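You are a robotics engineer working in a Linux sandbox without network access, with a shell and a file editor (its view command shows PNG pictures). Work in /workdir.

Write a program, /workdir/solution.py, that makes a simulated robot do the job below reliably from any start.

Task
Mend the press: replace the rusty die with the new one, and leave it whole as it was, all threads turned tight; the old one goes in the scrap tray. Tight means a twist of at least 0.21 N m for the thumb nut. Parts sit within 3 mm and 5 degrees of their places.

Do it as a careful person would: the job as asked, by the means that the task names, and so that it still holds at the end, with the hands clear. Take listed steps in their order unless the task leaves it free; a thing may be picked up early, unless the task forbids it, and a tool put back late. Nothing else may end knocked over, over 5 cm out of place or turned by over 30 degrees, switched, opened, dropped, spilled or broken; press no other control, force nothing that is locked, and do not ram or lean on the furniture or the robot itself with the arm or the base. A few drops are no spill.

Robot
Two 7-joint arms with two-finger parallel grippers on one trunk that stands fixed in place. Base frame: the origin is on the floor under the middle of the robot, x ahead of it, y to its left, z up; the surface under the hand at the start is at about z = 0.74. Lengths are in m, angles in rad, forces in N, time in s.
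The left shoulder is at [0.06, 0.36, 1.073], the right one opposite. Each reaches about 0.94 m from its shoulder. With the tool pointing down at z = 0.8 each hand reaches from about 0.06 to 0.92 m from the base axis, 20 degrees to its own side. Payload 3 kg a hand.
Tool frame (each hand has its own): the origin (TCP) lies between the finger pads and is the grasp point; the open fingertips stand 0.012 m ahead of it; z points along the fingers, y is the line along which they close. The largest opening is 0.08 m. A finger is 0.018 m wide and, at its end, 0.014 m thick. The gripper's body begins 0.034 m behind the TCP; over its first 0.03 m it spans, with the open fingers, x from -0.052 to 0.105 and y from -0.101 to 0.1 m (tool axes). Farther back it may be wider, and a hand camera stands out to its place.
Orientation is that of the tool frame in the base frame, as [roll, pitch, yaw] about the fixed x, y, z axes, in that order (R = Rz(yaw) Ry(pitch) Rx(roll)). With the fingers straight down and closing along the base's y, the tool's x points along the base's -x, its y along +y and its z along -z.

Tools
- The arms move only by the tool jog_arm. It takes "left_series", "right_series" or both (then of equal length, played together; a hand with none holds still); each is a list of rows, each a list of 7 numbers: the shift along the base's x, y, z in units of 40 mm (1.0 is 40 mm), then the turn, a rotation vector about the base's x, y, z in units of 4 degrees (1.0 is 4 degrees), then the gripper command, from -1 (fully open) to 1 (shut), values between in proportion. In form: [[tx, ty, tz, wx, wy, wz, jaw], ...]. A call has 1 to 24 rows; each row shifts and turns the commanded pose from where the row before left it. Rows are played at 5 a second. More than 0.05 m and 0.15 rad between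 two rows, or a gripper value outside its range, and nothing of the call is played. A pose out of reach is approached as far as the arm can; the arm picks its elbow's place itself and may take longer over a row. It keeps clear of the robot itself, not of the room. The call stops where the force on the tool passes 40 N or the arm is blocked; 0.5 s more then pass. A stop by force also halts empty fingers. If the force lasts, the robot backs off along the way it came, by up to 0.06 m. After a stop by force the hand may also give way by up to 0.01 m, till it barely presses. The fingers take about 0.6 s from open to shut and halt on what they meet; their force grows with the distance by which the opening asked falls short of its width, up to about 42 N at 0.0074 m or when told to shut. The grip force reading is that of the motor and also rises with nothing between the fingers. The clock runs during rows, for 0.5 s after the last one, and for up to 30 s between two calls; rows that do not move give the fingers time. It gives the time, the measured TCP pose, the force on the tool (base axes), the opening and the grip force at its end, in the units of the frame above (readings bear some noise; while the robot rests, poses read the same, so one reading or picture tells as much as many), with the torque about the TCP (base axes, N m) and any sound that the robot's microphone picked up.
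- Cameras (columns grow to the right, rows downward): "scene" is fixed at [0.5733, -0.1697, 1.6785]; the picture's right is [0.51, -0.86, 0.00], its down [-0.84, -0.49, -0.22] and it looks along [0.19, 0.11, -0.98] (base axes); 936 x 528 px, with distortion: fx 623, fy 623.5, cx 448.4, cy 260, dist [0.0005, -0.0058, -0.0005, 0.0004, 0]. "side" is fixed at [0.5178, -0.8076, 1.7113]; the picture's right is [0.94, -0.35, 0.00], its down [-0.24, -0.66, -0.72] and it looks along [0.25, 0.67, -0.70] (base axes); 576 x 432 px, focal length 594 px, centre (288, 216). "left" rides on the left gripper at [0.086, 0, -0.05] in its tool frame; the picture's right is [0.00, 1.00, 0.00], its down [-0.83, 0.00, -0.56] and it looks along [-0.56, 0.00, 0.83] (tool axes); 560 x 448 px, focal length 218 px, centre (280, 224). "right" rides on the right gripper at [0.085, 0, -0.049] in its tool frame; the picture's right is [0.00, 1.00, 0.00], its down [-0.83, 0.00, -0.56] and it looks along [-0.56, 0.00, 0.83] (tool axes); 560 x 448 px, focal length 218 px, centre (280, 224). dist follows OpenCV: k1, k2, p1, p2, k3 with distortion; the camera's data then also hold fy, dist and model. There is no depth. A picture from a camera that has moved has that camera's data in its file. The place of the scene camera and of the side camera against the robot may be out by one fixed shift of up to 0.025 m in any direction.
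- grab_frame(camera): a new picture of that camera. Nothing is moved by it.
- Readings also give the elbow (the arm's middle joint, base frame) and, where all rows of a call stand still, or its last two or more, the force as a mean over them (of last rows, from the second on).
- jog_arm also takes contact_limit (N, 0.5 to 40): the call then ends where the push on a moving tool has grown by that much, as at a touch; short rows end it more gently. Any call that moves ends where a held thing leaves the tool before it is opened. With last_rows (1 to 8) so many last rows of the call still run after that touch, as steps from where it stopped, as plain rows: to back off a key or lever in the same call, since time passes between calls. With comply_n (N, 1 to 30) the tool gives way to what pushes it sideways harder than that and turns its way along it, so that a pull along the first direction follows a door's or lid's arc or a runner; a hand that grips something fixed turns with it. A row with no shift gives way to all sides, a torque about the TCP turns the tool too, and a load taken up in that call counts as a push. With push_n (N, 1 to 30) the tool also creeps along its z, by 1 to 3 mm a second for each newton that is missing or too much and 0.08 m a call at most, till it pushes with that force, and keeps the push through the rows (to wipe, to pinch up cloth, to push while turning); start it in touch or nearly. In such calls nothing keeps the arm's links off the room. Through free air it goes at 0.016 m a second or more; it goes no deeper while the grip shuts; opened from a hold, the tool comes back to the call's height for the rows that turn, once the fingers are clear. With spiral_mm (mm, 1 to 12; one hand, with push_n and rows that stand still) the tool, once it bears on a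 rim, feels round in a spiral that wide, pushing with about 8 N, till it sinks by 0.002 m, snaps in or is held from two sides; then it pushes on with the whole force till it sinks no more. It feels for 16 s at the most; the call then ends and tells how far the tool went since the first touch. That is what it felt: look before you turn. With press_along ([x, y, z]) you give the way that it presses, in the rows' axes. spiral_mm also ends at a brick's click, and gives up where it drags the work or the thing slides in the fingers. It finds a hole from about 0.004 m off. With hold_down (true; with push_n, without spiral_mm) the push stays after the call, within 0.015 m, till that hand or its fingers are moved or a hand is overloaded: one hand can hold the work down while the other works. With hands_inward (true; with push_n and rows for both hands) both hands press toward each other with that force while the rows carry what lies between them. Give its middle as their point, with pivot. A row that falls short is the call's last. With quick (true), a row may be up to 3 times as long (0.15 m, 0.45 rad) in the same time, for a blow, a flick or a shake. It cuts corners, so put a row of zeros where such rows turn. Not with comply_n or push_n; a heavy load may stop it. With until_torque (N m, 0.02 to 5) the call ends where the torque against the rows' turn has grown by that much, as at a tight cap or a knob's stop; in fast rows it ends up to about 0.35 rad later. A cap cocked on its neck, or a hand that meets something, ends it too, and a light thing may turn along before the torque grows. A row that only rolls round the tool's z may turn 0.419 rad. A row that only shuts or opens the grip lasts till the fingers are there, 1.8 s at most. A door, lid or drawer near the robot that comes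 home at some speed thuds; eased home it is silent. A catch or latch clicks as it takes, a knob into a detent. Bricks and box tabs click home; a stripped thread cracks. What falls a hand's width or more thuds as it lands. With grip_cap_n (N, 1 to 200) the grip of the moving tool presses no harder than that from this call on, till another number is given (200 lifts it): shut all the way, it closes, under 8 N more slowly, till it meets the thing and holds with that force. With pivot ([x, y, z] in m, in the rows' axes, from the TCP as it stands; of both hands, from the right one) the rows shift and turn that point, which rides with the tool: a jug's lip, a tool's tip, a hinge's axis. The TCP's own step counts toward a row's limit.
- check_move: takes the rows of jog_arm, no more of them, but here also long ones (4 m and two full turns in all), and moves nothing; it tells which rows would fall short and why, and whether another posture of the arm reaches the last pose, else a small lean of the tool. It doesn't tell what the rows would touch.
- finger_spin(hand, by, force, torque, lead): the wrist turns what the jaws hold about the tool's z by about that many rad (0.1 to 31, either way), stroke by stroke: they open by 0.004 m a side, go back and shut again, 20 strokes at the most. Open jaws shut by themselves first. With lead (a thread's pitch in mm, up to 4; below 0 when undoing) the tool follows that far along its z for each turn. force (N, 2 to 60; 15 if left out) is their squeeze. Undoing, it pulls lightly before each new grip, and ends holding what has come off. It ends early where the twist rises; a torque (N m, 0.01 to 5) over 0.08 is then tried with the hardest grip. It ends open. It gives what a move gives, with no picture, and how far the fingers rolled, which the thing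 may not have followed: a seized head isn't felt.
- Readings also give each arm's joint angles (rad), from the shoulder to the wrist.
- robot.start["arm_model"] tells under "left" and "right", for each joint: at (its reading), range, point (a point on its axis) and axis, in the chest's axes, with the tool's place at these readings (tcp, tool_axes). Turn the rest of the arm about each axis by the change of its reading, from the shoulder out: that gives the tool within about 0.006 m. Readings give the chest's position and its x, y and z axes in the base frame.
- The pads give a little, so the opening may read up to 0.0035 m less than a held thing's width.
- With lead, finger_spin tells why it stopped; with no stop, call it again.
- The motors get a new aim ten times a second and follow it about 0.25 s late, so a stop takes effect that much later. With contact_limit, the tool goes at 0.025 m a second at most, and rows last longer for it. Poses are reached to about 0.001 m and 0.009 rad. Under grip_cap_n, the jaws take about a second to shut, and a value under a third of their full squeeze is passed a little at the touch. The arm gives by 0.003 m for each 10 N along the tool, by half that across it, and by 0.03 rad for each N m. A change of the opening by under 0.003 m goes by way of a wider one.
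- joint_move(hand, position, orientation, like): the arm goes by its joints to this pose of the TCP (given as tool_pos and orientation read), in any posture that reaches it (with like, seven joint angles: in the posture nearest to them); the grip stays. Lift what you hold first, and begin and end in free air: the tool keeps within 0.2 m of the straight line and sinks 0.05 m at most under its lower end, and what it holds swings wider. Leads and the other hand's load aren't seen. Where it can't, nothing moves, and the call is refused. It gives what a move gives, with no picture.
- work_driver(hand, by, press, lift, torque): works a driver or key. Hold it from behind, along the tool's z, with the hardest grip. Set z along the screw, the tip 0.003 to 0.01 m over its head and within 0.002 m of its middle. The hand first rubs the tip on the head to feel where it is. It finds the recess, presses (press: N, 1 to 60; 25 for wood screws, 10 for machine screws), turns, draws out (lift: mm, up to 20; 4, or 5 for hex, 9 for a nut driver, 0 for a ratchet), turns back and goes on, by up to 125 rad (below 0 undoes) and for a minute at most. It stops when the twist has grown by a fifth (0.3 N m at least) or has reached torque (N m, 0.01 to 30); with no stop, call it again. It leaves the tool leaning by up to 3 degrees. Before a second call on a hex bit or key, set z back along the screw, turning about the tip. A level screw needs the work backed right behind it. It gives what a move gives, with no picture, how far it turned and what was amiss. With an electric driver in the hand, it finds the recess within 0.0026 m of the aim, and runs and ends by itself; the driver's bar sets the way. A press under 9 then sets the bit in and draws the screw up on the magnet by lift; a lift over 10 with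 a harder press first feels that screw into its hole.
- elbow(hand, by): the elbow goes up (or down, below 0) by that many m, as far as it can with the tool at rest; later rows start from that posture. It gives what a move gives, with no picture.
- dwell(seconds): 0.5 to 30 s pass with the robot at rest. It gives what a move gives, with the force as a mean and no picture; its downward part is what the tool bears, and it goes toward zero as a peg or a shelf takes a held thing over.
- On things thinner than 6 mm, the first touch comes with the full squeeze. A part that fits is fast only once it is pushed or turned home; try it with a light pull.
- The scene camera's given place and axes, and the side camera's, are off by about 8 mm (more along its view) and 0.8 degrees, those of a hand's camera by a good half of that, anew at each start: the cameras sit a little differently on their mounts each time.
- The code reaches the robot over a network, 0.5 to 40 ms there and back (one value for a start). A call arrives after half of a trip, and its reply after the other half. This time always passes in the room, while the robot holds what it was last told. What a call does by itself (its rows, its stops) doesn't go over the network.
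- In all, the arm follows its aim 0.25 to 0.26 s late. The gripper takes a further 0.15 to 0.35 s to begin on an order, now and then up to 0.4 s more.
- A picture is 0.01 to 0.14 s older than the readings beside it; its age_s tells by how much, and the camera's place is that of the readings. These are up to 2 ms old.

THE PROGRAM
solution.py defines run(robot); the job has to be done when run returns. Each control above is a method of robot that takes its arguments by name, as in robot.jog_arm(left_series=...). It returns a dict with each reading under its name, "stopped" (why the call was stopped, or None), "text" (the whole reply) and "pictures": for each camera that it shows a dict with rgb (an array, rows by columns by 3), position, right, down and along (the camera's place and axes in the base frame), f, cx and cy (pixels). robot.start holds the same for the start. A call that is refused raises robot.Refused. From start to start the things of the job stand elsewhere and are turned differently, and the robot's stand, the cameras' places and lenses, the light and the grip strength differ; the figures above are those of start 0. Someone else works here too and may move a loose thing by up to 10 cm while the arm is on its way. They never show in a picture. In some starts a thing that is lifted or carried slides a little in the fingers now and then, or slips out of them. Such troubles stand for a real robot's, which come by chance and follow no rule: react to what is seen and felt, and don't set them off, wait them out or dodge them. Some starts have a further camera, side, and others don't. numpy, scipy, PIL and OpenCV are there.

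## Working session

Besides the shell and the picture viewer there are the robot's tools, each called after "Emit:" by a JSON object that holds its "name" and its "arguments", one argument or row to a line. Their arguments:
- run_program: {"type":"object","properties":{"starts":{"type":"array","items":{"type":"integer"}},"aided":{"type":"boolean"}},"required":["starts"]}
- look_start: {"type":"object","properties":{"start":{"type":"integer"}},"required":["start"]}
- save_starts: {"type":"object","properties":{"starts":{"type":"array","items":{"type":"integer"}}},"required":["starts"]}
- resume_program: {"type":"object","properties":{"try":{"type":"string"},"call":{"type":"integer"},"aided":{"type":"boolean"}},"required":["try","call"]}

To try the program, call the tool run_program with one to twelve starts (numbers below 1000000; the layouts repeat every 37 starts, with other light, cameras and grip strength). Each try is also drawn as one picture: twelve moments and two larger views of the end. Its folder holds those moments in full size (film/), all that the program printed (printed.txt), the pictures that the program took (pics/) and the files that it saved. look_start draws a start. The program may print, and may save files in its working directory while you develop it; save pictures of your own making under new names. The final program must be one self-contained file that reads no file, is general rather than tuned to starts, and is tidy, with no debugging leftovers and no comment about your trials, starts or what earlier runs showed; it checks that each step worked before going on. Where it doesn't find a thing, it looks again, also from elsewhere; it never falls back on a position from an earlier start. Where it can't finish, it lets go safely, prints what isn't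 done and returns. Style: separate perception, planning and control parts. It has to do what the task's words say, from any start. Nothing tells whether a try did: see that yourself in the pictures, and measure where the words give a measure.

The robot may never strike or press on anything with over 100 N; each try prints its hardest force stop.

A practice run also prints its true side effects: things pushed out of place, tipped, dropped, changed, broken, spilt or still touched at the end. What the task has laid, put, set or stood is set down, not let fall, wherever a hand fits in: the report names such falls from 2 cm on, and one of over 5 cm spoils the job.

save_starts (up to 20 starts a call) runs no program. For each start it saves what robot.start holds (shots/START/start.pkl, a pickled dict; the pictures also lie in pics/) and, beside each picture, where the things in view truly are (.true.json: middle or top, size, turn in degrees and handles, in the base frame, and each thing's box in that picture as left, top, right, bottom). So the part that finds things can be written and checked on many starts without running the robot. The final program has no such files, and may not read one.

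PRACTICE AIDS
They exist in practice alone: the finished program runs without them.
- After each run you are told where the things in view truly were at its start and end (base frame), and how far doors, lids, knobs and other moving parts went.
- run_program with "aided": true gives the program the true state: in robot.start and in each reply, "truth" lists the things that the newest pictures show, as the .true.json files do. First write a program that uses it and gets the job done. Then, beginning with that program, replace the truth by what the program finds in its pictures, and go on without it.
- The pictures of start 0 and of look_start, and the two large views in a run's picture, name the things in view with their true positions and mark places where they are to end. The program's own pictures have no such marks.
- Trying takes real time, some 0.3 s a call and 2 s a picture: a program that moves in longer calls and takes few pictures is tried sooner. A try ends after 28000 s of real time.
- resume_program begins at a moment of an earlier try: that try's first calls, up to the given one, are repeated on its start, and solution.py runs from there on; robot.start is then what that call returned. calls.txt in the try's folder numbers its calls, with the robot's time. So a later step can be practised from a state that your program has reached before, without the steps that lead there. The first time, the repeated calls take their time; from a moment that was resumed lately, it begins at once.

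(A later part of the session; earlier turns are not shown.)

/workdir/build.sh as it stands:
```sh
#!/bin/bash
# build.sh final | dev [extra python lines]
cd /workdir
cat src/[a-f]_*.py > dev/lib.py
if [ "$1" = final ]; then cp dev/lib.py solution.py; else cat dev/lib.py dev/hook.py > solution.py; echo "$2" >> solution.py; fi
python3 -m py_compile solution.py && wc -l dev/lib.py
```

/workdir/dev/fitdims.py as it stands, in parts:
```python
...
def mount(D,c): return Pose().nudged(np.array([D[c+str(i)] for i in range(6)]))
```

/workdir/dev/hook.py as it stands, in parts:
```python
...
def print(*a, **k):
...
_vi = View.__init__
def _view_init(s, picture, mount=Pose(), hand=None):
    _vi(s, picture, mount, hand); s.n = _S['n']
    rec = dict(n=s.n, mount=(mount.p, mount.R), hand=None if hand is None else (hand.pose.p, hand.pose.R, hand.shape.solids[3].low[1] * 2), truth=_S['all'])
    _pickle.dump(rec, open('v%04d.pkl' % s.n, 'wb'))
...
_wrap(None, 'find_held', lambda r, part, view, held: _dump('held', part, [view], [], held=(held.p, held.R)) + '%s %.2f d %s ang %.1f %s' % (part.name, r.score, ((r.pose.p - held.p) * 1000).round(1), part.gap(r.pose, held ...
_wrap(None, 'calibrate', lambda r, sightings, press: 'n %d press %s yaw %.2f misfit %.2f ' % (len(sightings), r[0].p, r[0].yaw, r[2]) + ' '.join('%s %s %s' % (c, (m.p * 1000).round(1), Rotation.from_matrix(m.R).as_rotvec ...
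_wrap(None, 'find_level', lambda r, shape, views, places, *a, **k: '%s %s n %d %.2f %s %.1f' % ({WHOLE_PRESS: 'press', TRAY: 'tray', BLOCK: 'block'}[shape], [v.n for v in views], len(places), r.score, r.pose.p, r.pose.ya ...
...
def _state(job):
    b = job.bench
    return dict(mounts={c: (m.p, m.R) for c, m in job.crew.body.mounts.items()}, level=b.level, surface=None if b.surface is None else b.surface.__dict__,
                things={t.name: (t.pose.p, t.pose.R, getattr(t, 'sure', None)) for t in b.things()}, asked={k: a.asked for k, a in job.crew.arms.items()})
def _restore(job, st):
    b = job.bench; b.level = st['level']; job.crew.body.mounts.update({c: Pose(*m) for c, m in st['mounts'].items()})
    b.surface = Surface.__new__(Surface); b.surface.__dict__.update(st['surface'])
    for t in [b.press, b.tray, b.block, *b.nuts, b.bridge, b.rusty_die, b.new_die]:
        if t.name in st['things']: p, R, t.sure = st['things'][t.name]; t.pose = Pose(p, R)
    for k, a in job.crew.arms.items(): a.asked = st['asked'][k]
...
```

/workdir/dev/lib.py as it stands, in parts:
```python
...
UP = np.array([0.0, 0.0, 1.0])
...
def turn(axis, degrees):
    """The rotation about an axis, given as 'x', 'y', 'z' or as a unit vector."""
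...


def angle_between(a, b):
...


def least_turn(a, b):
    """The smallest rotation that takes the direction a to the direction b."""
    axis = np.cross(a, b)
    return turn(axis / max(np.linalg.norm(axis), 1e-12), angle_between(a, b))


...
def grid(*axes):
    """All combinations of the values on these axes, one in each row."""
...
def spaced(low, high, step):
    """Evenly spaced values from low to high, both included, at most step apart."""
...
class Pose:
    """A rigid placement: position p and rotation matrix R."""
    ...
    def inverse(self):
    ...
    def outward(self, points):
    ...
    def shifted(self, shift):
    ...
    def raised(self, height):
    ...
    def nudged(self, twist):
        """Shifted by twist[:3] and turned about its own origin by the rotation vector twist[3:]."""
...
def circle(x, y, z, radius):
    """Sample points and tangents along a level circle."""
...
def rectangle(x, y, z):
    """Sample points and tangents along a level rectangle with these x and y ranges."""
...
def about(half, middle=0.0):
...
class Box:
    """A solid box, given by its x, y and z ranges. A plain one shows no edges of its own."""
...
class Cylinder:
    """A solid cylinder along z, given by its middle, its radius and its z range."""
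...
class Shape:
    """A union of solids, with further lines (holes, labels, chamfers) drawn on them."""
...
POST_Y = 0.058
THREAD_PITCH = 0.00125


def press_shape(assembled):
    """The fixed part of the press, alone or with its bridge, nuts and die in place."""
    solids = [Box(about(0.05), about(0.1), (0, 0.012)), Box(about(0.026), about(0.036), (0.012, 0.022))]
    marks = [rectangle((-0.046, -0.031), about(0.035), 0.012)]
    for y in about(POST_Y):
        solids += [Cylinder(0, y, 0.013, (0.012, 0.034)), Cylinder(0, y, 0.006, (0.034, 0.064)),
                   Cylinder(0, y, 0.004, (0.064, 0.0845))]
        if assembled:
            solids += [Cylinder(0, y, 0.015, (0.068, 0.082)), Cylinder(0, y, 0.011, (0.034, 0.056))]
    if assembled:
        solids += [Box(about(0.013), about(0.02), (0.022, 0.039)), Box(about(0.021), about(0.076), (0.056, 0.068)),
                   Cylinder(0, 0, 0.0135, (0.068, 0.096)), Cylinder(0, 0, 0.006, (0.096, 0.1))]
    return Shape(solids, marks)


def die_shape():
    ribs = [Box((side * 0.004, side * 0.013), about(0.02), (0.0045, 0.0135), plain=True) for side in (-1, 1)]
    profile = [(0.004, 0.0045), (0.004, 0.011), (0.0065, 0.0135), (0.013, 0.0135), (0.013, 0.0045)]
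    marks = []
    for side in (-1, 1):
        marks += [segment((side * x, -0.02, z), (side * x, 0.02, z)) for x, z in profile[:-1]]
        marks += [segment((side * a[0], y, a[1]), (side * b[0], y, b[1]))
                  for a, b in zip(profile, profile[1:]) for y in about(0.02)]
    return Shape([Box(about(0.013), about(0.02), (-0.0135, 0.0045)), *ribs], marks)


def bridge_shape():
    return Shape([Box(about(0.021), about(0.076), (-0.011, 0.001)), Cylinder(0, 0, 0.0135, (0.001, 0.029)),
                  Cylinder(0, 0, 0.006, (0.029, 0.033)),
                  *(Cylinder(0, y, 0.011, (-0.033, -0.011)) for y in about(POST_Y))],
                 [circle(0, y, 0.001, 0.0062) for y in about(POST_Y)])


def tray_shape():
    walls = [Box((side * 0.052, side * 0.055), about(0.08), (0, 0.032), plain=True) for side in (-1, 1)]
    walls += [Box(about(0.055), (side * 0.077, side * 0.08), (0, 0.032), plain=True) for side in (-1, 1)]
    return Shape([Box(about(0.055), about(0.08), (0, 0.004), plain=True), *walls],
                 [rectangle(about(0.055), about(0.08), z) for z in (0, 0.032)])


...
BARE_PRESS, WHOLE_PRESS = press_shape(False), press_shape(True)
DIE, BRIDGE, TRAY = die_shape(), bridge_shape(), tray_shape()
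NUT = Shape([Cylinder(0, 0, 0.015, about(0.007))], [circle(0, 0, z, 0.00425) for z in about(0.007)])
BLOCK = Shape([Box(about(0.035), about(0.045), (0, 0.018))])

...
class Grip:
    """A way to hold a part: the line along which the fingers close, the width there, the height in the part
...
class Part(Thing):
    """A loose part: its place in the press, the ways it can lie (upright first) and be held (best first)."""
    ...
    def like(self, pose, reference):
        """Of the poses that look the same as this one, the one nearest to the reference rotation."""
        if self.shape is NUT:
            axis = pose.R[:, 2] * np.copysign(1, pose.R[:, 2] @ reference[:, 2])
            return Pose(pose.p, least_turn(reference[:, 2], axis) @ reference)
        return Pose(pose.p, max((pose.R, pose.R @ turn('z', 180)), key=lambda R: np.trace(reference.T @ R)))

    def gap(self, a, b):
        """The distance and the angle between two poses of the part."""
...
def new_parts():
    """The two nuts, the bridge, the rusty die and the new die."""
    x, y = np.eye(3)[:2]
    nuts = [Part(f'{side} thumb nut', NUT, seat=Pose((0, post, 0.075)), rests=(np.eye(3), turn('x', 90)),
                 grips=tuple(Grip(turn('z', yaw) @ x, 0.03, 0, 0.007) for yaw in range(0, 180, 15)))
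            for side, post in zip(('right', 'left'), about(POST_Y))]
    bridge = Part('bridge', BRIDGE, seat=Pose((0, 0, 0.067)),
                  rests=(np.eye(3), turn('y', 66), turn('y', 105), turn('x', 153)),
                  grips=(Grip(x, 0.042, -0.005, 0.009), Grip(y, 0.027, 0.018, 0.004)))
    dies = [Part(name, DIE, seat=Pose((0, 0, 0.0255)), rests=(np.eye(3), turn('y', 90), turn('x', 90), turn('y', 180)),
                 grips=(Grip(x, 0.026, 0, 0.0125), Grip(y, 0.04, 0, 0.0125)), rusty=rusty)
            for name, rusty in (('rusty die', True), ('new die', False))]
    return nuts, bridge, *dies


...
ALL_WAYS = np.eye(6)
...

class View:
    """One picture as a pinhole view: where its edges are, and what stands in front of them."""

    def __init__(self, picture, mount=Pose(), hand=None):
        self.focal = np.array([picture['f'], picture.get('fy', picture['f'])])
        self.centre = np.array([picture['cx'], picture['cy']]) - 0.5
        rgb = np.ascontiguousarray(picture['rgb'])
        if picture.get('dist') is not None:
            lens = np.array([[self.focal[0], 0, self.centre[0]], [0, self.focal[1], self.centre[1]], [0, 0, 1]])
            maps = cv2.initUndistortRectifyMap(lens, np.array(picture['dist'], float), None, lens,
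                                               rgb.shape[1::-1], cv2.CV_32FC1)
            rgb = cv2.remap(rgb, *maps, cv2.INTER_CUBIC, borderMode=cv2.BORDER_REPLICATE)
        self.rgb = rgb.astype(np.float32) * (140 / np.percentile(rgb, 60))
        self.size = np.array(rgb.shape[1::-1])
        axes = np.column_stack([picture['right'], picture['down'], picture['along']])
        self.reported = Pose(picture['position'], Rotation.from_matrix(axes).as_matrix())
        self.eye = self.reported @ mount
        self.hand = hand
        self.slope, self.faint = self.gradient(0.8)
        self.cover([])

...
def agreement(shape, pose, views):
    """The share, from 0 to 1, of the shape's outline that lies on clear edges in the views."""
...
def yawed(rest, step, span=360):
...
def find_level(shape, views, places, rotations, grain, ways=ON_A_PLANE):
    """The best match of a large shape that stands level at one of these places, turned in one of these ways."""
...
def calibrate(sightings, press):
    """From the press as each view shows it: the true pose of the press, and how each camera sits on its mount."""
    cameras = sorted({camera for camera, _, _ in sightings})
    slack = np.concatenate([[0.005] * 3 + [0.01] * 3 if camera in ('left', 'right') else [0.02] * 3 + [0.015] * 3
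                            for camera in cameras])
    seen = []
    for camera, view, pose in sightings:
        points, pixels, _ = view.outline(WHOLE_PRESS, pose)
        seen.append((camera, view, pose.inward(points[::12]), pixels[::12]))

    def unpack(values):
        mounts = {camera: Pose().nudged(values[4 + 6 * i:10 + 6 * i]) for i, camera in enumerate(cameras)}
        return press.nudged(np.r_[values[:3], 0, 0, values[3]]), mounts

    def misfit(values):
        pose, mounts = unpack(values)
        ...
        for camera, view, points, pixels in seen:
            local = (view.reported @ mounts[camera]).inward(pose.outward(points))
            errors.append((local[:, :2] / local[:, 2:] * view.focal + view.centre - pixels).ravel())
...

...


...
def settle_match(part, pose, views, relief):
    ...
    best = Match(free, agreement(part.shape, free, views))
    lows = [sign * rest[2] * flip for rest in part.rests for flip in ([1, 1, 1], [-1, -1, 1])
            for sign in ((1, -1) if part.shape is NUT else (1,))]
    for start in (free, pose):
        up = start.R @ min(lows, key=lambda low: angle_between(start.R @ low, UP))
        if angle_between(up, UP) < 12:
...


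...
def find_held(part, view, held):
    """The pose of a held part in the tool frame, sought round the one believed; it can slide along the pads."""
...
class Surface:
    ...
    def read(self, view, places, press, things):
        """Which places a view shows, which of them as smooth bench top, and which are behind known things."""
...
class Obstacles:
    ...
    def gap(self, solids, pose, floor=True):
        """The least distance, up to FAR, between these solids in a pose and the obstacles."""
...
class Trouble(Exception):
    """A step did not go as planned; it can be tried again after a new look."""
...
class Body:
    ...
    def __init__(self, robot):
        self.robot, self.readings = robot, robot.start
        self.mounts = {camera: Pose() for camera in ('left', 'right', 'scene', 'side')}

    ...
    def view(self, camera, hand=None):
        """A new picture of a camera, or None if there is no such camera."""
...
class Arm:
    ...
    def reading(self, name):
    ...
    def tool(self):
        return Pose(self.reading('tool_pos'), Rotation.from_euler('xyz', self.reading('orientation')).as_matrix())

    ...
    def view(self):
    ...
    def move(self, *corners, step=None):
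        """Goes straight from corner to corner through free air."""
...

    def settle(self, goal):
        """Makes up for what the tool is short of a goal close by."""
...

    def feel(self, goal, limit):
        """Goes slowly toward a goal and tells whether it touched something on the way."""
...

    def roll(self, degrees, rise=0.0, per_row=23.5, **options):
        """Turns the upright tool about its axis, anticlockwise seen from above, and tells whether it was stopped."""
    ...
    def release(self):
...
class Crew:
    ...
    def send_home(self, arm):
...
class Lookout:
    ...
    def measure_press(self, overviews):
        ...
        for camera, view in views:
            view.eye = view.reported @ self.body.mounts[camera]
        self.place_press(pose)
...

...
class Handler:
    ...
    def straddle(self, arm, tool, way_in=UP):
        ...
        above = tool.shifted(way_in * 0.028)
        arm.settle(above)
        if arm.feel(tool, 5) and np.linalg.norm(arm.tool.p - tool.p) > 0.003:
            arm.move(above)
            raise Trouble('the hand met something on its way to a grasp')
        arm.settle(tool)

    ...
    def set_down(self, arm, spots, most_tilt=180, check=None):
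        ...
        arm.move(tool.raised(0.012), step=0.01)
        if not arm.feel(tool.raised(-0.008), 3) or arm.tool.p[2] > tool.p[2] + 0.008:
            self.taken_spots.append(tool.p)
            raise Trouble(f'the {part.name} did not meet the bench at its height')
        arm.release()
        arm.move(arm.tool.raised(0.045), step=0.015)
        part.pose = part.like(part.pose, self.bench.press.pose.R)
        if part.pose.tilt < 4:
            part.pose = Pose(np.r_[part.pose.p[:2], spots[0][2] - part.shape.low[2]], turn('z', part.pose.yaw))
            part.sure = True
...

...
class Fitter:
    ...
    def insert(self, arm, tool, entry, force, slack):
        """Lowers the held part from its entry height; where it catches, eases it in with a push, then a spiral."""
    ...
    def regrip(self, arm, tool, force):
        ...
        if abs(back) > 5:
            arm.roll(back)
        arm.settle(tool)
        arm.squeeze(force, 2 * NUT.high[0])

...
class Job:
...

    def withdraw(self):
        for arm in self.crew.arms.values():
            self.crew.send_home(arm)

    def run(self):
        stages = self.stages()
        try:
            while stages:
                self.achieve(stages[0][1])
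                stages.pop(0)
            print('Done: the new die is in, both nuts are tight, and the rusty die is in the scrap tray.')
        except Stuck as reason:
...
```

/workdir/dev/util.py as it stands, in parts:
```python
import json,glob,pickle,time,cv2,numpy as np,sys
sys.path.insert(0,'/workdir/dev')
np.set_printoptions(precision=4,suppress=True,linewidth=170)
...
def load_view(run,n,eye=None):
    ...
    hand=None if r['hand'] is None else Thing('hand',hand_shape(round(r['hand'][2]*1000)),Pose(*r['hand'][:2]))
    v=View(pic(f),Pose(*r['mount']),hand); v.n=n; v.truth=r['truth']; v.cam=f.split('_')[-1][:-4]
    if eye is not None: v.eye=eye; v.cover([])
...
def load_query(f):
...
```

View /workdir/view/g.png

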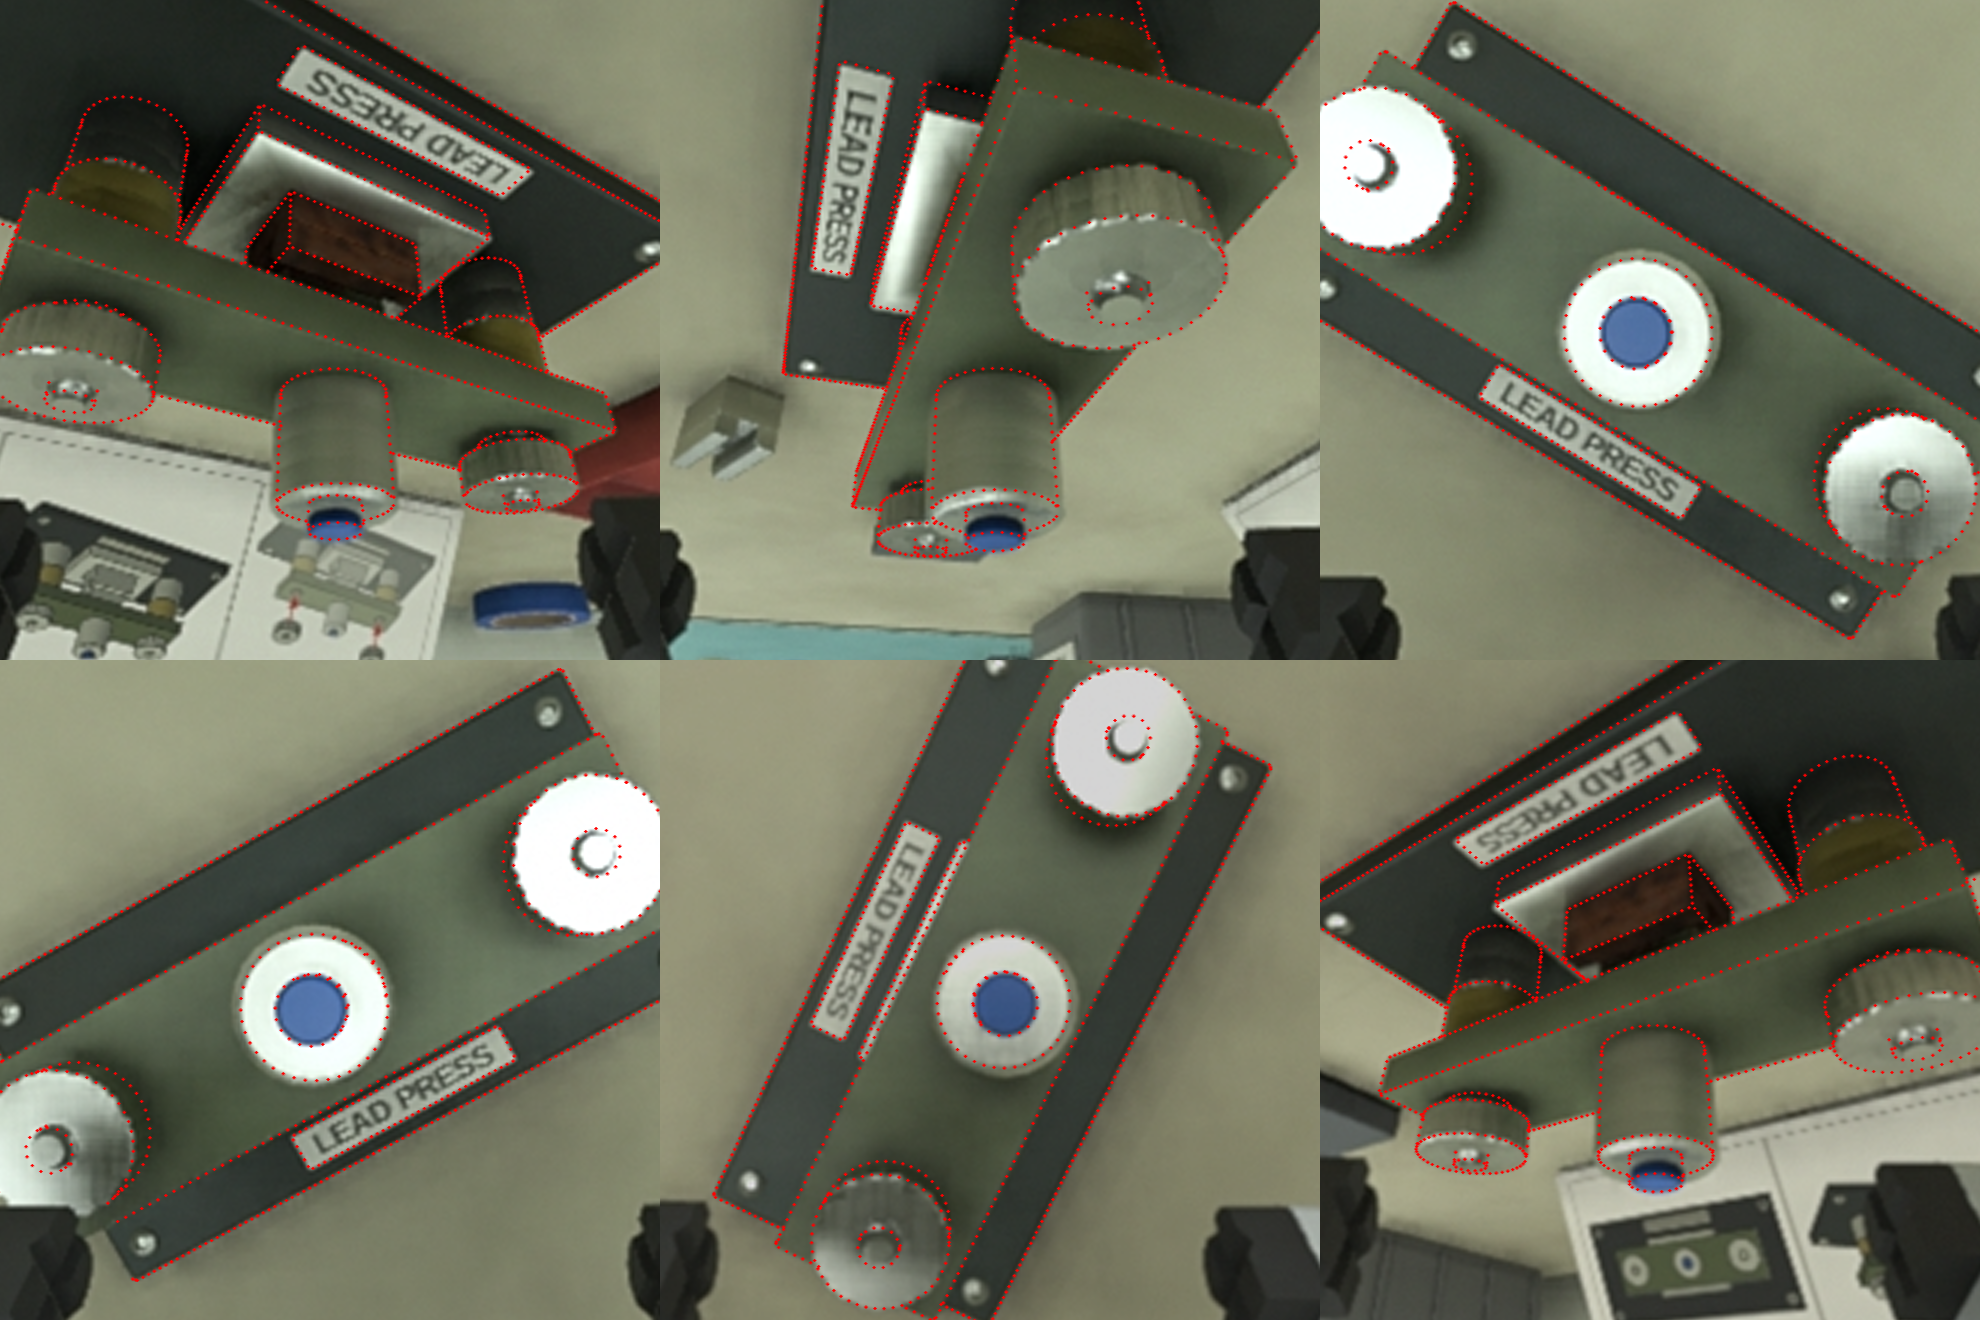

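```bash
cd /workdir && cat > dev/ed.py <<'E'
import sys
def sub(f,a,b,n=1):
    f='/workdir/'+f; s=open(f).read()
    assert s.count(a)>=1, 'NOT FOUND in %s: %s'%(f,a[:70])
    assert n==0 or s.count(a)==n, 'COUNT %d in %s: %s'%(s.count(a),f,a[:70])
    open(f,'w').write(s.replace(a,b))
def between(f,a,b,new):
    """replace from the start of a up to (not including) b"""
    f='/workdir/'+f; s=open(f).read(); i=s.index(a); j=s.index(b,i+1) if b else len(s)
    open(f,'w').write(s[:i]+new+s[j:])
A,B,C,D,E,F=('src/'+n+'.py' for n in ('a_geometry','b_vision','c_search','d_planning','e_control','f_job'))
H='dev/hook.py'
E
cat > /tmp/e.py <<'X'
import sys; sys.path.insert(0,'/workdir/dev')
from ed import *
between(A,'def press_shape','def die_shape','''def nut_solids(y, z):
    """The knurled wheel of a thumb nut, and the collar on which it stands."""
    return [Cylinder(0, y, 0.0148, (z - 0.003, z + 0.007)), Cylinder(0, y, 0.009, (z - 0.007, z - 0.003))]


def bridge_solids(z):
    """The bridge's plate, the ram with its cap, and the two bushes."""
    return [Box(about(0.021), about(0.076), (z - 0.011, z + 0.001)), Cylinder(0, 0, 0.013, (z + 0.001, z + 0.0278)),
            Cylinder(0, 0, 0.006, (z + 0.03, z + 0.033)),
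            *(Cylinder(0, y, 0.013, (z - 0.033, z - 0.011)) for y in about(POST_Y))]


def press_shape(assembled):
    """The fixed part of the press, alone or with its bridge, nuts and die in place."""
    solids = [Box(about(0.05), about(0.1), (0, 0.012)), Box(about(0.026), about(0.036), (0.012, 0.0215))]
    for y in about(POST_Y):
        solids += [Cylinder(0, y, 0.013, (0.012, 0.034)), Cylinder(0, y, 0.006, (0.034, 0.064)),
                   Cylinder(0, y, 0.004, (0.064, 0.0845)), *nut_solids(y, 0.075) * assembled]
    if assembled:
        solids += [Box(about(0.013), about(0.02), (0.0215, 0.039)), *bridge_solids(0.067)]
    return Shape(solids, [rectangle((-0.045, -0.033), about(0.0355), 0.012)])


''')
between(A,'def bridge_shape','def tray_shape','')
sub(A,'''DIE, BRIDGE, TRAY = die_shape(), bridge_shape(), tray_shape()
NUT = Shape([Cylinder(0, 0, 0.015, about(0.007))], [circle(0, 0, z, 0.00425) for z in about(0.007)])
''','''DIE, TRAY = die_shape(), tray_shape()
BRIDGE = Shape(bridge_solids(0), [circle(0, y, z, 0.0062) for y in about(POST_Y) for z in (0.001, -0.033)])
NUT = Shape(nut_solids(0, 0), [circle(0, 0, z, 0.00425) for z in about(0.007)])
''')
sub(A,'''            axis = pose.R[:, 2] * np.copysign(1, pose.R[:, 2] @ reference[:, 2])
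            return Pose(pose.p, least_turn(reference[:, 2], axis) @ reference)''','''            return Pose(pose.p, least_turn(reference[:, 2], pose.R[:, 2]) @ reference)''')
sub(A,'''    axis = np.cross(a, b)
    return turn(axis / max(np.linalg.norm(axis), 1e-12), angle_between(a, b))''','''    axis = np.cross(a, b) + np.cross(a, [3e-10, 1e-10, 2e-10])
    return turn(axis / np.linalg.norm(axis), angle_between(a, b))''')
sub(A,"rests=(np.eye(3), turn('x', 90)),\n","rests=(np.eye(3), turn('x', 90), turn('x', 180)),\n")
sub(A,"nuts = [Part(f'{side} thumb nut', NUT, seat=Pose((0, post, 0.075)), rests","nuts = [Part(f'{side} thumb nut', NUT, seat=Pose((0, post, 0.075)),\n                 rests")
sub(B,'''class View:
    """One picture as a pinhole view: where its edges are, and what stands in front of them."""

    def __init__(self, picture, mount=Pose(), hand=None):''','''class Mount:
    """By how much a camera is off its reported pose: in its own axes, and together with the arm that carries it."""

    def __init__(self, own=Pose(), carrier=(0.0, 0.0, 0.0)):
        self.own, self.carrier = own, np.array(carrier)

    def correct(self, reported):
        return (reported @ self.own).shifted(self.carrier)


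class View:
    """One picture as a pinhole view: where its edges are, and what stands in front of them."""

    def __init__(self, picture, mount, hand=None):''')
sub(B,"self.eye = self.reported @ mount","self.eye = mount.correct(self.reported)")
between(C,"    slack = np.concatenate(","    seen = []",'''    on_hand, fixed = np.repeat([0.005, 0.01, 0.0007], 3), np.repeat([0.02, 0.015, 0.0007], 3)
    slack = np.concatenate([on_hand if camera in ('left', 'right') else fixed for camera in cameras])
''')
sub(C,"        mounts = {camera: Pose().nudged(values[4 + 6 * i:10 + 6 * i]) for i, camera in enumerate(cameras)}\n",
"        mounts = {camera: Mount(Pose().nudged(off[:6]), off[6:]) for camera, off in zip(cameras, values[4:].reshape(-1, 9))}\n")
sub(C,"local = (view.reported @ mounts[camera]).inward","local = mounts[camera].correct(view.reported).inward")
sub(C,'''    lows = [sign * rest[2] * flip for rest in part.rests for flip in ([1, 1, 1], [-1, -1, 1])
            for sign in ((1, -1) if part.shape is NUT else (1,))]
''','''    ups = [rest[2] * flip for rest in part.rests for flip in ([1, 1, 1], [-1, -1, 1])]
''')
sub(C,"up = start.R @ min(lows, key=lambda low: angle_between(start.R @ low, UP))","up = min((start.R @ up for up in ups), key=lambda up: angle_between(up, UP))")
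sub(E,"self.mounts = {camera: Pose() for","self.mounts = {camera: Mount() for")
sub(E,'''        return Pose(self.reading('tool_pos'), Rotation.from_euler('xyz', self.reading('orientation')).as_matrix())''',
'''        return Pose(self.reading('tool_pos') + self.body.mounts[self.side].carrier,
                    Rotation.from_euler('xyz', self.reading('orientation')).as_matrix())''')
between(E,"    def settle(","    def feel(",'''    def settle(self, goal, slack=0.0007):
        """Makes up for what the tool is short of a goal close by."""
        for _ in range(3):
            tool = self.tool
            if np.linalg.norm(tool.p - goal.p) < slack and np.linalg.norm(tool.R - goal.R) < 20 * slack:
                return
            self.move(goal, step=0.015)
        if np.linalg.norm(self.tool.p - goal.p) > 0.004:
            raise Trouble(f'the {self.side} arm does not reach its goal')

''')
sub(F,"view.eye = view.reported @ self.body.mounts[camera]","view.eye = self.body.mounts[camera].correct(view.reported)")
sub(F,'''            arm.roll(back)
        arm.settle(tool)''','''            arm.roll(back)
        arm.settle(tool, 0.0012)''')
sub(F,"        arm.settle(above)\n        if arm.feel","        arm.settle(above, 0.0012)\n        if arm.feel")
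sub(F,"""            raise Trouble('the hand met something on its way to a grasp')
        arm.settle(tool)""","""            raise Trouble('the hand met something on its way to a grasp')
        arm.settle(tool, 0.001)""")
sub(F,'''        if not arm.feel(tool.raised(-0.008), 3) or arm.tool.p[2] > tool.p[2] + 0.008:
            self.taken_spots.append(tool.p)
            raise Trouble(f'the {part.name} did not meet the bench at its height')
''','''        if not arm.feel(tool.raised(-0.03), 3) or arm.tool.p[2] > tool.p[2] + 0.008:
            self.taken_spots.append(tool.p)
            raise Trouble(f'the {part.name} did not meet the bench at its height')
        as_planned = abs(arm.tool.p[2] - tool.p[2]) < 0.003
''')
sub(F,"        if part.pose.tilt < 4:\n","        if as_planned and part.pose.tilt < 4:\n")
sub(F,'''    def withdraw(self):
        for arm in self.crew.arms.values():
            self.crew.send_home(arm)
''','''    def withdraw(self):
        """Lowers what a hand still holds until it bears, lets go of it, and takes both hands away."""
        for arm in self.crew.arms.values():
            try:
                if arm.part:
                    arm.feel(arm.tool.raised(self.bench.level - arm.tool.p[2]), 3)
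                    arm.release()
                self.crew.send_home(arm)
            except Trouble as trouble:
                print(f'Trouble: {trouble}.')
''')
sub(F,"2 * NUT.high[0]","NUT_WIDTH",0)
sub(A,"THREAD_PITCH = 0.00125","THREAD_PITCH = 0.00125\nNUT_WIDTH = 0.03")
sub(A,"Grip(turn('z', yaw) @ x, 0.03, 0, 0.007)","Grip(turn('z', yaw) @ x, NUT_WIDTH, 0, 0.007)")
# dev hook
sub(H,"' '.join('%s %s %s' % (c, (m.p * 1000).round(1), Rotation.from_matrix(m.R).as_rotvec(True).round(1))","' '.join('%s %s %s %s' % (c, (m.own.p * 1000).round(1), Rotation.from_matrix(m.own.R).as_rotvec(True).round(1), (m.carrier * 1000).round(1))")
sub(H,"def _view_init(s, picture, mount=Pose(), hand=None):","def _view_init(s, picture, mount, hand=None):")
sub(H,"mount=(mount.p, mount.R),","mount=(mount.own.p, mount.own.R, mount.carrier),")
sub(H,"mounts={c: (m.p, m.R) for c","mounts={c: (m.own.p, m.own.R, m.carrier) for c")
sub(H,"{c: Pose(*m) for c, m in st['mounts'].items()}","{c: Mount(Pose(*m[:2]), *m[2:]) for c, m in st['mounts'].items()}")
sub('dev/util.py',"Pose(*r['mount'])","Mount(Pose(*r['mount'][:2]),*r['mount'][2:])")
X
python3 /tmp/e.py && ./build.sh dev "" && cat > dev/t3.py <<'E'
from util import *
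run='runs/016_start1'; ims=[]
for n in (95,101,107,112):
    q=load_query(run+'/q%04d_held.pkl'%n); v=q['views'][0]; held=Pose(*load_query(run+'/q0095_held.pkl')['held']); m=find_held(q['part'],v,held)
    print(agreement(NUT,v.hand.pose@held,[v]),m.score,(m.pose.p-held.p)*1000,q['part'].gap(m.pose,held))
rough=Pose((0.7641,-0.0227,0.74)); si=[]
for n in (3,6,8,9,11,13,15,17,21,23,25,27):
    v=load_view(run,n); pl=grid(spaced(-.044,.044,.004),spaced(-.044,.044,.004),[0])+rough.p
    m=find_level(WHOLE_PRESS,[v],pl,yawed(rough.R,2,10),0.004,ALL_WAYS); print(n,round(m.score,2),end='; '); si.append((v.cam,v,m.pose))
p,ms,mis=calibrate(si,rough); print(p.p,p.yaw,mis)
for c,m in ms.items(): print(c,m.own.p*1000,Rotation.from_matrix(m.own.R).as_rotvec(True),m.carrier*1000)
for c,v,po in si:
    a=ms[c].correct(v.reported)@v.reported.inverse()@po; print(c,(a.outward([0,0,.06])-p.outward([0,0,.06]))*1000,Rotation.from_matrix(a.R@p.R.T).as_rotvec(True))
E
python3 dev/t3.py
```

```text
1786 dev/lib.py
0.5095462768773461 0.6243043806553811 [-0.2286  0.      0.5911] (np.float64(0.0006337507906287307), np.float64(0.33085669026660214))
0.3923271976967411 0.5367741402996499 [-0.097  -0.      0.7017] (np.float64(0.0007083226610745516), np.float64(0.19062625284252793))
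0.5574713485409826 0.6098274398620244 [-1.006   0.      0.9224] (np.float64(0.0013648610532401566), np.float64(0.9148705066391347))
0.4933593139756001 0.5209504624567756 [-3.0395 -0.      2.1485] (np.float64(0.0037221436540573064), np.float64(2.5796937638104205))
3 0.63; 6 0.65; 8 0.77; 9 0.6; 11 0.64; 13 0.61; 15 0.8; 17 0.8; 21 0.78; 23 0.61; 25 0.68; 27 0.76; [ 0.7679 -0.0154  0.7396] 0.05814769274638441 0.21847827495784317
left [2.2383 3.0556 4.7118] [0.1708 0.5652 0.0191] [0.593  0.4905 0.4997]
right [-1.3146  1.4457 -6.4484] [ 0.8581 -0.2393 -0.5903] [-0.6001 -0.4865 -0.4806]
scene [-5.6965 -0.2575 19.7651] [-0.5441  0.0285  0.2841] [ 0.001   0.0119 -0.0222]
side [ 9.54    4.0589 -9.6555] [ 0.0056 -0.655   0.6581] [ 0.0062 -0.0159  0.0031]
left [-0.1357 -0.1484 -0.2404] [ 0.0687 -0.0541  0.1703]
right [-0.5279 -0.3024  0.5889] [-0.0157 -0.357  -0.1991]
scene [-0.043  -0.0389  0.1523] [ 0.0388 -0.0265  0.0134]
side [-0.2878 -0.5436  0.5549] [-0.1018 -0.263  -0.1388]
left [-0.1739 -0.0608  0.2391] [ 0.1434 -0.802   0.093 ]
left [0.0274 0.1913 0.1071] [-0.0103  0.0005  0.0352]
left [-0.2629  0.0756 -0.2496] [-0.0673  0.0992 -0.024 ]
left [ 0.0707 -0.2166 -0.128 ] [-0.0266  0.13   -0.0411]
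right [ 0.1146 -0.1534 -0.0447] [0.0109 0.0719 0.0281]
right [-0.3643  0.1052  0.0578] [-0.176  -0.6322 -0.1097]
right [0.0887 0.0503 0.2079] [ 0.1222  0.0777 -0.0434]
right [ 0.121  -0.036   0.3011] [-0.1779  0.0415  0.0019]
```

Emit:
{"name": "run_program", "arguments": {
  "starts": [1,12],
  "aided": true
}}

```text
start 1: the program ran to its end; ended at 934 s after 452 calls; force stops 2, the hardest at 40 N; side effects: none; picture: runs/018_start1/film.png
truly, at the start (base frame, m): new die middle [0.699, -0.163, 0.753], turned 63.0 degrees; punch bridge middle [0.768, -0.015, 0.807], turned -90.0 degrees; thumb nut middle [0.768, 0.043, 0.815], turned -90.0 degrees; thumb nut middle [0.768, -0.073, 0.815], turned -90.0 degrees; rusty die middle [0.768, -0.015, 0.765], turned -90.0 degrees; former scrap top [0.828, 0.255, 0.744], turned -90.0 degrees; kitting block middle [0.818, -0.265, 0.749], turned -90.0 degrees
truly, at the end (base frame, m): new die middle [0.768, -0.016, 0.765], turned 90.0 degrees; punch bridge middle [0.768, -0.015, 0.807], turned -90.0 degrees; thumb nut middle [0.768, 0.043, 0.815], turned -105.0 degrees; thumb nut middle [0.768, -0.073, 0.815], turned 4.0 degrees; rusty die middle [0.827, 0.255, 0.757], turned -90.0 degrees; former scrap top [0.828, 0.255, 0.744], turned -90.0 degrees
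Trouble: the new die is not where it was.
Trouble: the left thumb nut is not where it was.
Trouble: the left arm was stopped on its way.
Trouble: the left thumb nut slipped out of the fingers.
Trouble: the left thumb nut is not where it was.
Stopped, because the left thumb nut lies where no hand can take it. Not done: screw the left thumb nut on tight.

start 12: the program ran to its end; ended at 290 s after 139 calls; force stops 0; side effects: none; picture: runs/018_start12/film.png
truly, at the start (base frame, m): new die middle [0.699, -0.224, 0.753], turned 46.0 degrees; punch bridge middle [0.768, -0.015, 0.807], turned -90.0 degrees; thumb nut middle [0.768, 0.043, 0.815], turned -90.0 degrees; thumb nut middle [0.768, -0.073, 0.815], turned -90.0 degrees; rusty die middle [0.768, -0.015, 0.765], turned -90.0 degrees; former scrap top [0.828, 0.255, 0.744], turned -90.0 degrees; scrap tray middle [0.828, 0.255, 0.756], turned -90.0 degrees
truly, at the end (base frame, m): new die middle [0.699, -0.224, 0.753], turned 46.0 degrees; punch bridge middle [0.768, -0.015, 0.807], turned -90.0 degrees; thumb nut middle [0.638, 0.241, 0.747], turned -64.0 degrees; thumb nut middle [0.621, -0.301, 0.747], turned -37.0 degrees; rusty die middle [0.768, -0.015, 0.765], turned -90.0 degrees; former scrap top [0.828, 0.255, 0.744], turned -90.0 degrees
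Trouble: there is no room to set the left thumb nut down.
Trouble: there is no room to set the left thumb nut down.
Trouble: there is no room to set the left thumb nut down.
Trouble: there is no room to set the left thumb nut down.
Stopped, because the hands do not come free. Not done: take the left thumb nut off; take the bridge off; put the rusty die in the scrap tray; fit the new die; put the bridge back; screw the right thumb nut on tight; screw the left thumb nut on tight.
```

```bash
cd /workdir && grep -v find_level runs/018_start1/log.txt | cut -c1-250; echo; grep -v find_level runs/018_start12/log.txt | cut -c1-250
```

```text
[0 0s] ===== survey [] real 0
[27 53s] calibrate n 12 press [ 0.7679 -0.0155  0.7396] yaw 0.03 misfit 0.20 left [2.5 3.1 4.9] [0.2 0.5 0. ] [0.7 0.6 0.5] right [-1.4  1.4 -6.5] [ 0.8 -0.2 -0.6] [-0.7 -0.6 -0.5] scene [-5.7 -0.2 19.8] [-0.5  0.   0.3] [ 0.  0. -0.] side [ 9.1  4.8
[27 53s] recognise new die [3, 6, 8] 0.68 [ 0.6986 -0.1635  0.7531] yaw -27.0 tilt 0.0 ERR [-0.4 -0.5  0.1] yaw 0.0 (true tilt 0) (3.1s)
[27 53s] ===== take_off ['right thumb nut'] real 42
[69 150s] placing right thumb nut [ 0.6379 -0.27    0.7536] att [  0.  -0. 187.] tilt 0 
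[71 153s] find_held right thumb nut 0.65 d [-0.8  0.   0.5] ang 0.3 [ 0.6377 -0.2706  0.775 ] yaw -83.5 tilt 0.1 ERR [-1.3 -0.6 -1. ] yaw 0.0 (true tilt 0) 
[75 159s] ===== take_off ['left thumb nut'] real 107
[124 253s] placing left thumb nut [0.6379 0.24   0.7536] att [ 0. -0. 71.] tilt 0 
[126 256s] find_held left thumb nut 0.57 d [0.1 0.  1.3] ang 1.0 [0.637  0.2402 0.7761] yaw 160.6 tilt 0.7 ERR [ 1.   1.2 -0.9] yaw 0.0 (true tilt 0) 
[126 256s] placing left thumb nut [0.6379 0.24   0.7549] att [ 1. -0. 71.] tilt 0 
[131 263s] ===== take_off ['bridge'] real 168
[137 277s] placing bridge [ 0.6179 -0.0398  0.7767] att [ 0. -0. 90.] tilt 0 
[139 280s] find_held bridge 0.43 d [-0.4  0.  -1.8] ang 3.4 [ 0.6167 -0.0393  0.8035] yaw -0.1 tilt 3.4 ERR [-0.3 -0.3  1.5] yaw -0.1 (true tilt 0) (0.5s)
[139 280s] placing bridge [ 0.6179 -0.04    0.7749] att [-3. -0. 90.] tilt 0 
[148 290s] recognise bridge [146, 148] 0.67 [ 0.6195 -0.0399  0.7726] yaw 0.3 tilt 0.0 ERR [ 0.5  0.1 -0.4] yaw 0.3 (true tilt 0) (13.6s)
[148 290s] ===== scrap [] real 202
[148 290s] best_any_grasp rusty die right w 0.026 att [ 5.  0. 90.] room 0.0038 spare 0.017 (0.5s)
[154 313s] placing None 
[154 313s] placing None 
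[154 313s] placing rusty die [0.6479 0.1088 0.7647] att [ 5. -0. 90.] tilt 0 
[156 316s] find_held rusty die 0.30 d [-7.7  0.   7.9] ang 6.7 [0.6471 0.1189 0.7759] yaw 0.0 tilt 6.9 ERR [-0.9  7.9 -8.1] yaw 0.0 (true tilt 0) 
[163 329s] confirm rusty die 0.60 gap 1.4 mm 0.4 deg [0.6504 0.1097 0.7531] yaw 0.3 tilt 0.0 ERR [ 0.4 -0.3  0.1] yaw 0.3 (true tilt 0)
[167 335s] placing rusty die [0.827  0.2577 0.7695] att [ -0.  -0. -90.] tilt 0 
[170 338s] find_held rusty die 0.40 d [-0.8  0.   0.4] ang 0.2 [0.8273 0.2536 0.7867] yaw 0.3 tilt 0.2 ERR [ 0.3 -1.4 -0.3] yaw 0.3 (true tilt 0) 
[178 347s] recognise rusty die [176, 178] 0.51 [0.827  0.2553 0.7571] yaw 0.1 tilt 0.0 ERR [-0.   0.3  0.1] yaw 0.1 (true tilt 0) (3.0s)
[178 347s] ===== put_back ['new die'] real 235
[183 360s] recognise new die [181, 183] 0.58 [ 0.6989 -0.1638  0.7531] yaw -26.9 tilt 0.0 ERR [-0.1 -0.8  0.1] yaw 0.1 (true tilt 0) (3.0s)
[185 366s] confirm new die 0.69 gap 0.3 mm 0.6 deg [ 0.6987 -0.1635  0.7531] yaw -26.3 tilt 0.0 ERR [-0.3 -0.5  0.1] yaw 0.7 (true tilt 0)
[192 376s] find_held new die 0.38 d [-4.6 -0.   4. ] ang 1.3 [ 0.7681 -0.0091  0.8306] yaw 0.2 tilt 1.5 ERR [-0.9  3.9 -4.4] yaw 0.2 (true tilt 0) 
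[197 383s]   NOTE jog_arm {'push_n': 10, 'spiral_mm': 4} the right tool went since the first touch: [-0.0014, 0.0029, -0.0093] | stopped in row 3 (right hand): it sank and bears again, or is held from two sides; the commanded pose is now the measured
[201 392s] confirm new die 0.72 gap 3.0 mm 2.0 deg [ 0.7679 -0.0176  0.7673] yaw 0.4 tilt 1.9 ERR [-0.1 -1.6  2.3] yaw 0.4 (true tilt 0)
[201 392s] best_any_grasp new die right w 0.026 att [ 5.  2. 90.] room 0.0052 spare 0.012 
[203 394s] confirm new die 0.72 gap 6.2 mm 4.2 deg [ 0.7682 -0.0135  0.7627] yaw 0.8 tilt 2.5 ERR [ 0.2  2.5 -2.3] yaw 0.8 (true tilt 0)
[203 394s] PRINT Trouble: the new die is not where it was.
[208 399s] recognise new die [206, 208] 0.70 [ 0.768  -0.0159  0.7648] yaw 0.0 tilt 0.0 ERR [ 0.   0.1 -0.2] yaw 0.0 (true tilt 0) (3.2s)
[208 399s] ===== put_back ['bridge'] real 270
[210 405s] confirm bridge 0.72 gap 0.8 mm 0.4 deg [ 0.6203 -0.04    0.7726] yaw -0.0 tilt 0.0 ERR [ 1.3 -0.  -0.4] yaw -0.0 (true tilt 0)
[217 415s] find_held bridge 0.43 d [0.1 0.  0.4] ang 0.5 [ 0.7676 -0.0136  0.8666] yaw -0.0 tilt 0.2 ERR [-0.4 -0.6 -0.4] yaw -0.0 (true tilt 1) 
[222 423s] confirm bridge 0.71 gap 1.3 mm 0.7 deg [ 0.7683 -0.0162  0.8076] yaw 0.0 tilt 0.7 ERR [ 0.3 -1.2  0.6] yaw 0.0 (true tilt 0)
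[222 423s] ===== fasten ['right thumb nut'] real 287
[224 426s] confirm right thumb nut 0.62 gap 1.2 mm 0.0 deg [ 0.6397 -0.2692  0.7466] yaw 0.0 tilt 0.0 ERR [-0.3 -0.2 -0.4] yaw 0.0 (true tilt 0)
[230 436s] find_held right thumb nut 0.50 d [-2.6  0.   1.8] ang 2.2 [ 0.766  -0.0716  0.8376] yaw 59.9 tilt 2.0 ERR [-3.   0.4 -2.4] yaw 0.0 (true tilt 1) 
[234 441s]   NOTE jog_arm {'push_n': 5, 'spiral_mm': 4} the right tool went since the first touch: [-0.003, 0.0007, -0.0097] | stopped in row 3 (right hand): it sank and bears again, or is held from two sides; the commanded pose is now the measured o
[288 541s] confirm right thumb nut 0.60 gap 0.8 mm 1.8 deg [ 0.7681 -0.0728  0.8142] yaw 0.0 tilt 1.8 ERR [ 0.1  0.2 -0.8] yaw 0.0 (true tilt 0)
[288 541s] ===== fasten ['left thumb nut'] real 365
[291 549s] confirm left thumb nut 0.63 gap 1.8 mm 0.0 deg [0.6378 0.2385 0.7466] yaw 0.0 tilt 0.0 ERR [-0.2 -0.5 -0.4] yaw 0.0 (true tilt 0)
[297 559s] find_held left thumb nut 0.57 d [-2.7  0.   0.9] ang 0.8 [0.7663 0.0405 0.8369] yaw -59.7 tilt 0.7 ERR [-2.7 -1.5 -1.1] yaw 0.0 (true tilt 0) 
[359 665s] confirm left thumb nut 0.55 gap 3.4 mm 4.0 deg [0.7693 0.0407 0.8121] yaw 0.0 tilt 4.0 ERR [ 1.3 -2.3 -2.9] yaw 0.0 (true tilt 0)
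[359 665s] best_any_grasp left thumb nut left w 0.030 att [  -8.  -33. -182.] room 0.0010 spare 0.108 (45.9s)
[361 700s] confirm left thumb nut 0.59 gap 4.3 mm 4.0 deg [0.7682 0.0426 0.8157] yaw 0.0 tilt 0.0 ERR [ 0.2 -0.4  0.7] yaw 0.0 (true tilt 0)
[361 700s] PRINT Trouble: the left thumb nut is not where it was.
[366 707s] recognise left thumb nut [364, 366] 0.62 [0.7679 0.0421 0.8147] yaw 0.0 tilt 0.0 ERR [-0.1 -0.9 -0.3] yaw 0.0 (true tilt 0) (1.7s)
[387 739s] confirm left thumb nut 0.59 gap 2.9 mm 3.6 deg [0.7694 0.041  0.8127] yaw 0.0 tilt 3.6 ERR [ 1.4 -2.  -2.3] yaw 0.0 (true tilt 0)
[387 739s] best_any_grasp left thumb nut left w 0.030 att [ -8. -19.   0.] room 0.0013 spare 0.081 (35.1s)
[389 772s] confirm left thumb nut 0.59 gap 1.8 mm 3.6 deg [0.7692 0.0425 0.8136] yaw 0.0 tilt 0.9 ERR [ 1.2 -0.5 -1.4] yaw 0.0 (true tilt 0)
[393 780s]   NOTE jog_arm {} stops so far: 1, the hardest at 40 N | stopped in row 3 (left hand): the force on the tool passed its limit at 40 N (the readings are from after the stop); the commanded pose is now the measured one
[394 783s] PRINT Trouble: the left arm was stopped on its way.
[395 783s]   NOTE jog_arm {} stops so far: 2, the hardest at 40 N | stopped in row 4 (left hand): the force on the tool passed its limit at 40 N (the readings are from after the stop); the commanded pose is now the measured one
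[396 786s] PRINT Trouble: the left thumb nut slipped out of the fingers.
[402 796s] recognise left thumb nut [400, 402] 0.57 [0.7682 0.0427 0.8147] yaw 0.0 tilt 0.0 ERR [ 0.2 -0.3 -0.3] yaw 0.0 (true tilt 0) (1.9s)
[423 826s] confirm left thumb nut 0.59 gap 3.4 mm 3.7 deg [0.7695 0.0407 0.8122] yaw 0.0 tilt 3.7 ERR [ 1.5 -2.3 -2.8] yaw 0.0 (true tilt 0)
[423 826s] best_any_grasp left thumb nut left w 0.030 att [  -9.  -28. -182.] room 0.0010 spare 0.101 (47.2s)
[425 860s] confirm left thumb nut 0.56 gap 4.2 mm 3.7 deg [0.7682 0.0426 0.8157] yaw 0.0 tilt 0.0 ERR [ 0.2 -0.4  0.7] yaw 0.0 (true tilt 0)
[425 860s] PRINT Trouble: the left thumb nut is not where it was.
[430 867s] recognise left thumb nut [428, 430] 0.63 [0.768  0.0424 0.8151] yaw 0.0 tilt 0.0 ERR [ 0.  -0.6  0.1] yaw 0.0 (true tilt 0) (1.8s)
[451 900s] confirm left thumb nut 0.56 gap 3.4 mm 3.4 deg [0.7689 0.0407 0.8119] yaw 0.0 tilt 3.4 ERR [ 0.9 -2.3 -3.1] yaw 0.0 (true tilt 0)
[451 900s] best_any_grasp None (50.9s)
[451 900s] PRINT Stopped, because the left thumb nut lies where no hand can take it. Not done: screw the left thumb nut on tight.
[452 934s] END real 768

[0 0s] ===== survey [] real 0
[26 50s] calibrate n 12 press [ 0.7681 -0.0154  0.739 ] yaw 0.08 misfit 0.32 left [-5.  -1.1 -2. ] [-0.  -0.  -0.2] [ 1.1 -0.4  1.3] right [ 2.6 -3.3 -0.5] [-0.2  0.1 -0.1] [-1.1  0.4 -1.3] scene [-10.7  11.7  25.7] [ 0.8  0.5 -0. ] [ 0.  0. -0.] sid
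[26 50s] recognise new die [3, 6, 8] 0.63 [ 0.6991 -0.2241  0.7525] yaw -43.7 tilt 0.0 ERR [ 0.1 -0.1 -0.5] yaw 0.3 (true tilt 0) (3.1s)
[26 50s] ===== take_off ['right thumb nut'] real 40
[73 153s] placing right thumb nut [ 0.6181 -0.3     0.753 ] att [  0.  -0. 187.] tilt 0 
[75 157s] find_held right thumb nut 0.66 d [0.3 0.  0.9] ang 0.5 [ 0.6169 -0.298   0.7762] yaw -82.4 tilt 0.5 ERR [-2.1  0.  -1.8] yaw 0.0 (true tilt 0) 
[79 162s] ===== take_off ['left thumb nut'] real 110
[129 258s] placing left thumb nut [0.6381 0.24   0.753 ] att [ 0. -0. 71.] tilt 0 
[131 261s] find_held left thumb nut 0.44 d [ 1.6 -0.  -1.4] ang 2.2 [0.6374 0.2384 0.776 ] yaw 161.1 tilt 2.2 ERR [ 0.4 -3.6  1. ] yaw 0.0 (true tilt 0) 
[131 261s] placing None (1.5s)
[131 261s] PRINT Trouble: there is no room to set the left thumb nut down.
[132 264s] placing None (1.4s)
[132 264s] PRINT Trouble: there is no room to set the left thumb nut down.
[133 268s] placing None (1.4s)
[133 268s] PRINT Trouble: there is no room to set the left thumb nut down.
[134 271s] placing None (1.6s)
[134 271s] PRINT Trouble: there is no room to set the left thumb nut down.
[134 271s] PRINT Stopped, because the hands do not come free. Not done: take the left thumb nut off; take the bridge off; put the rusty die in the scrap tray; fit the new die; put the bridge back; screw the right thumb nut on tight; screw the left th
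[139 290s] END real 199
```

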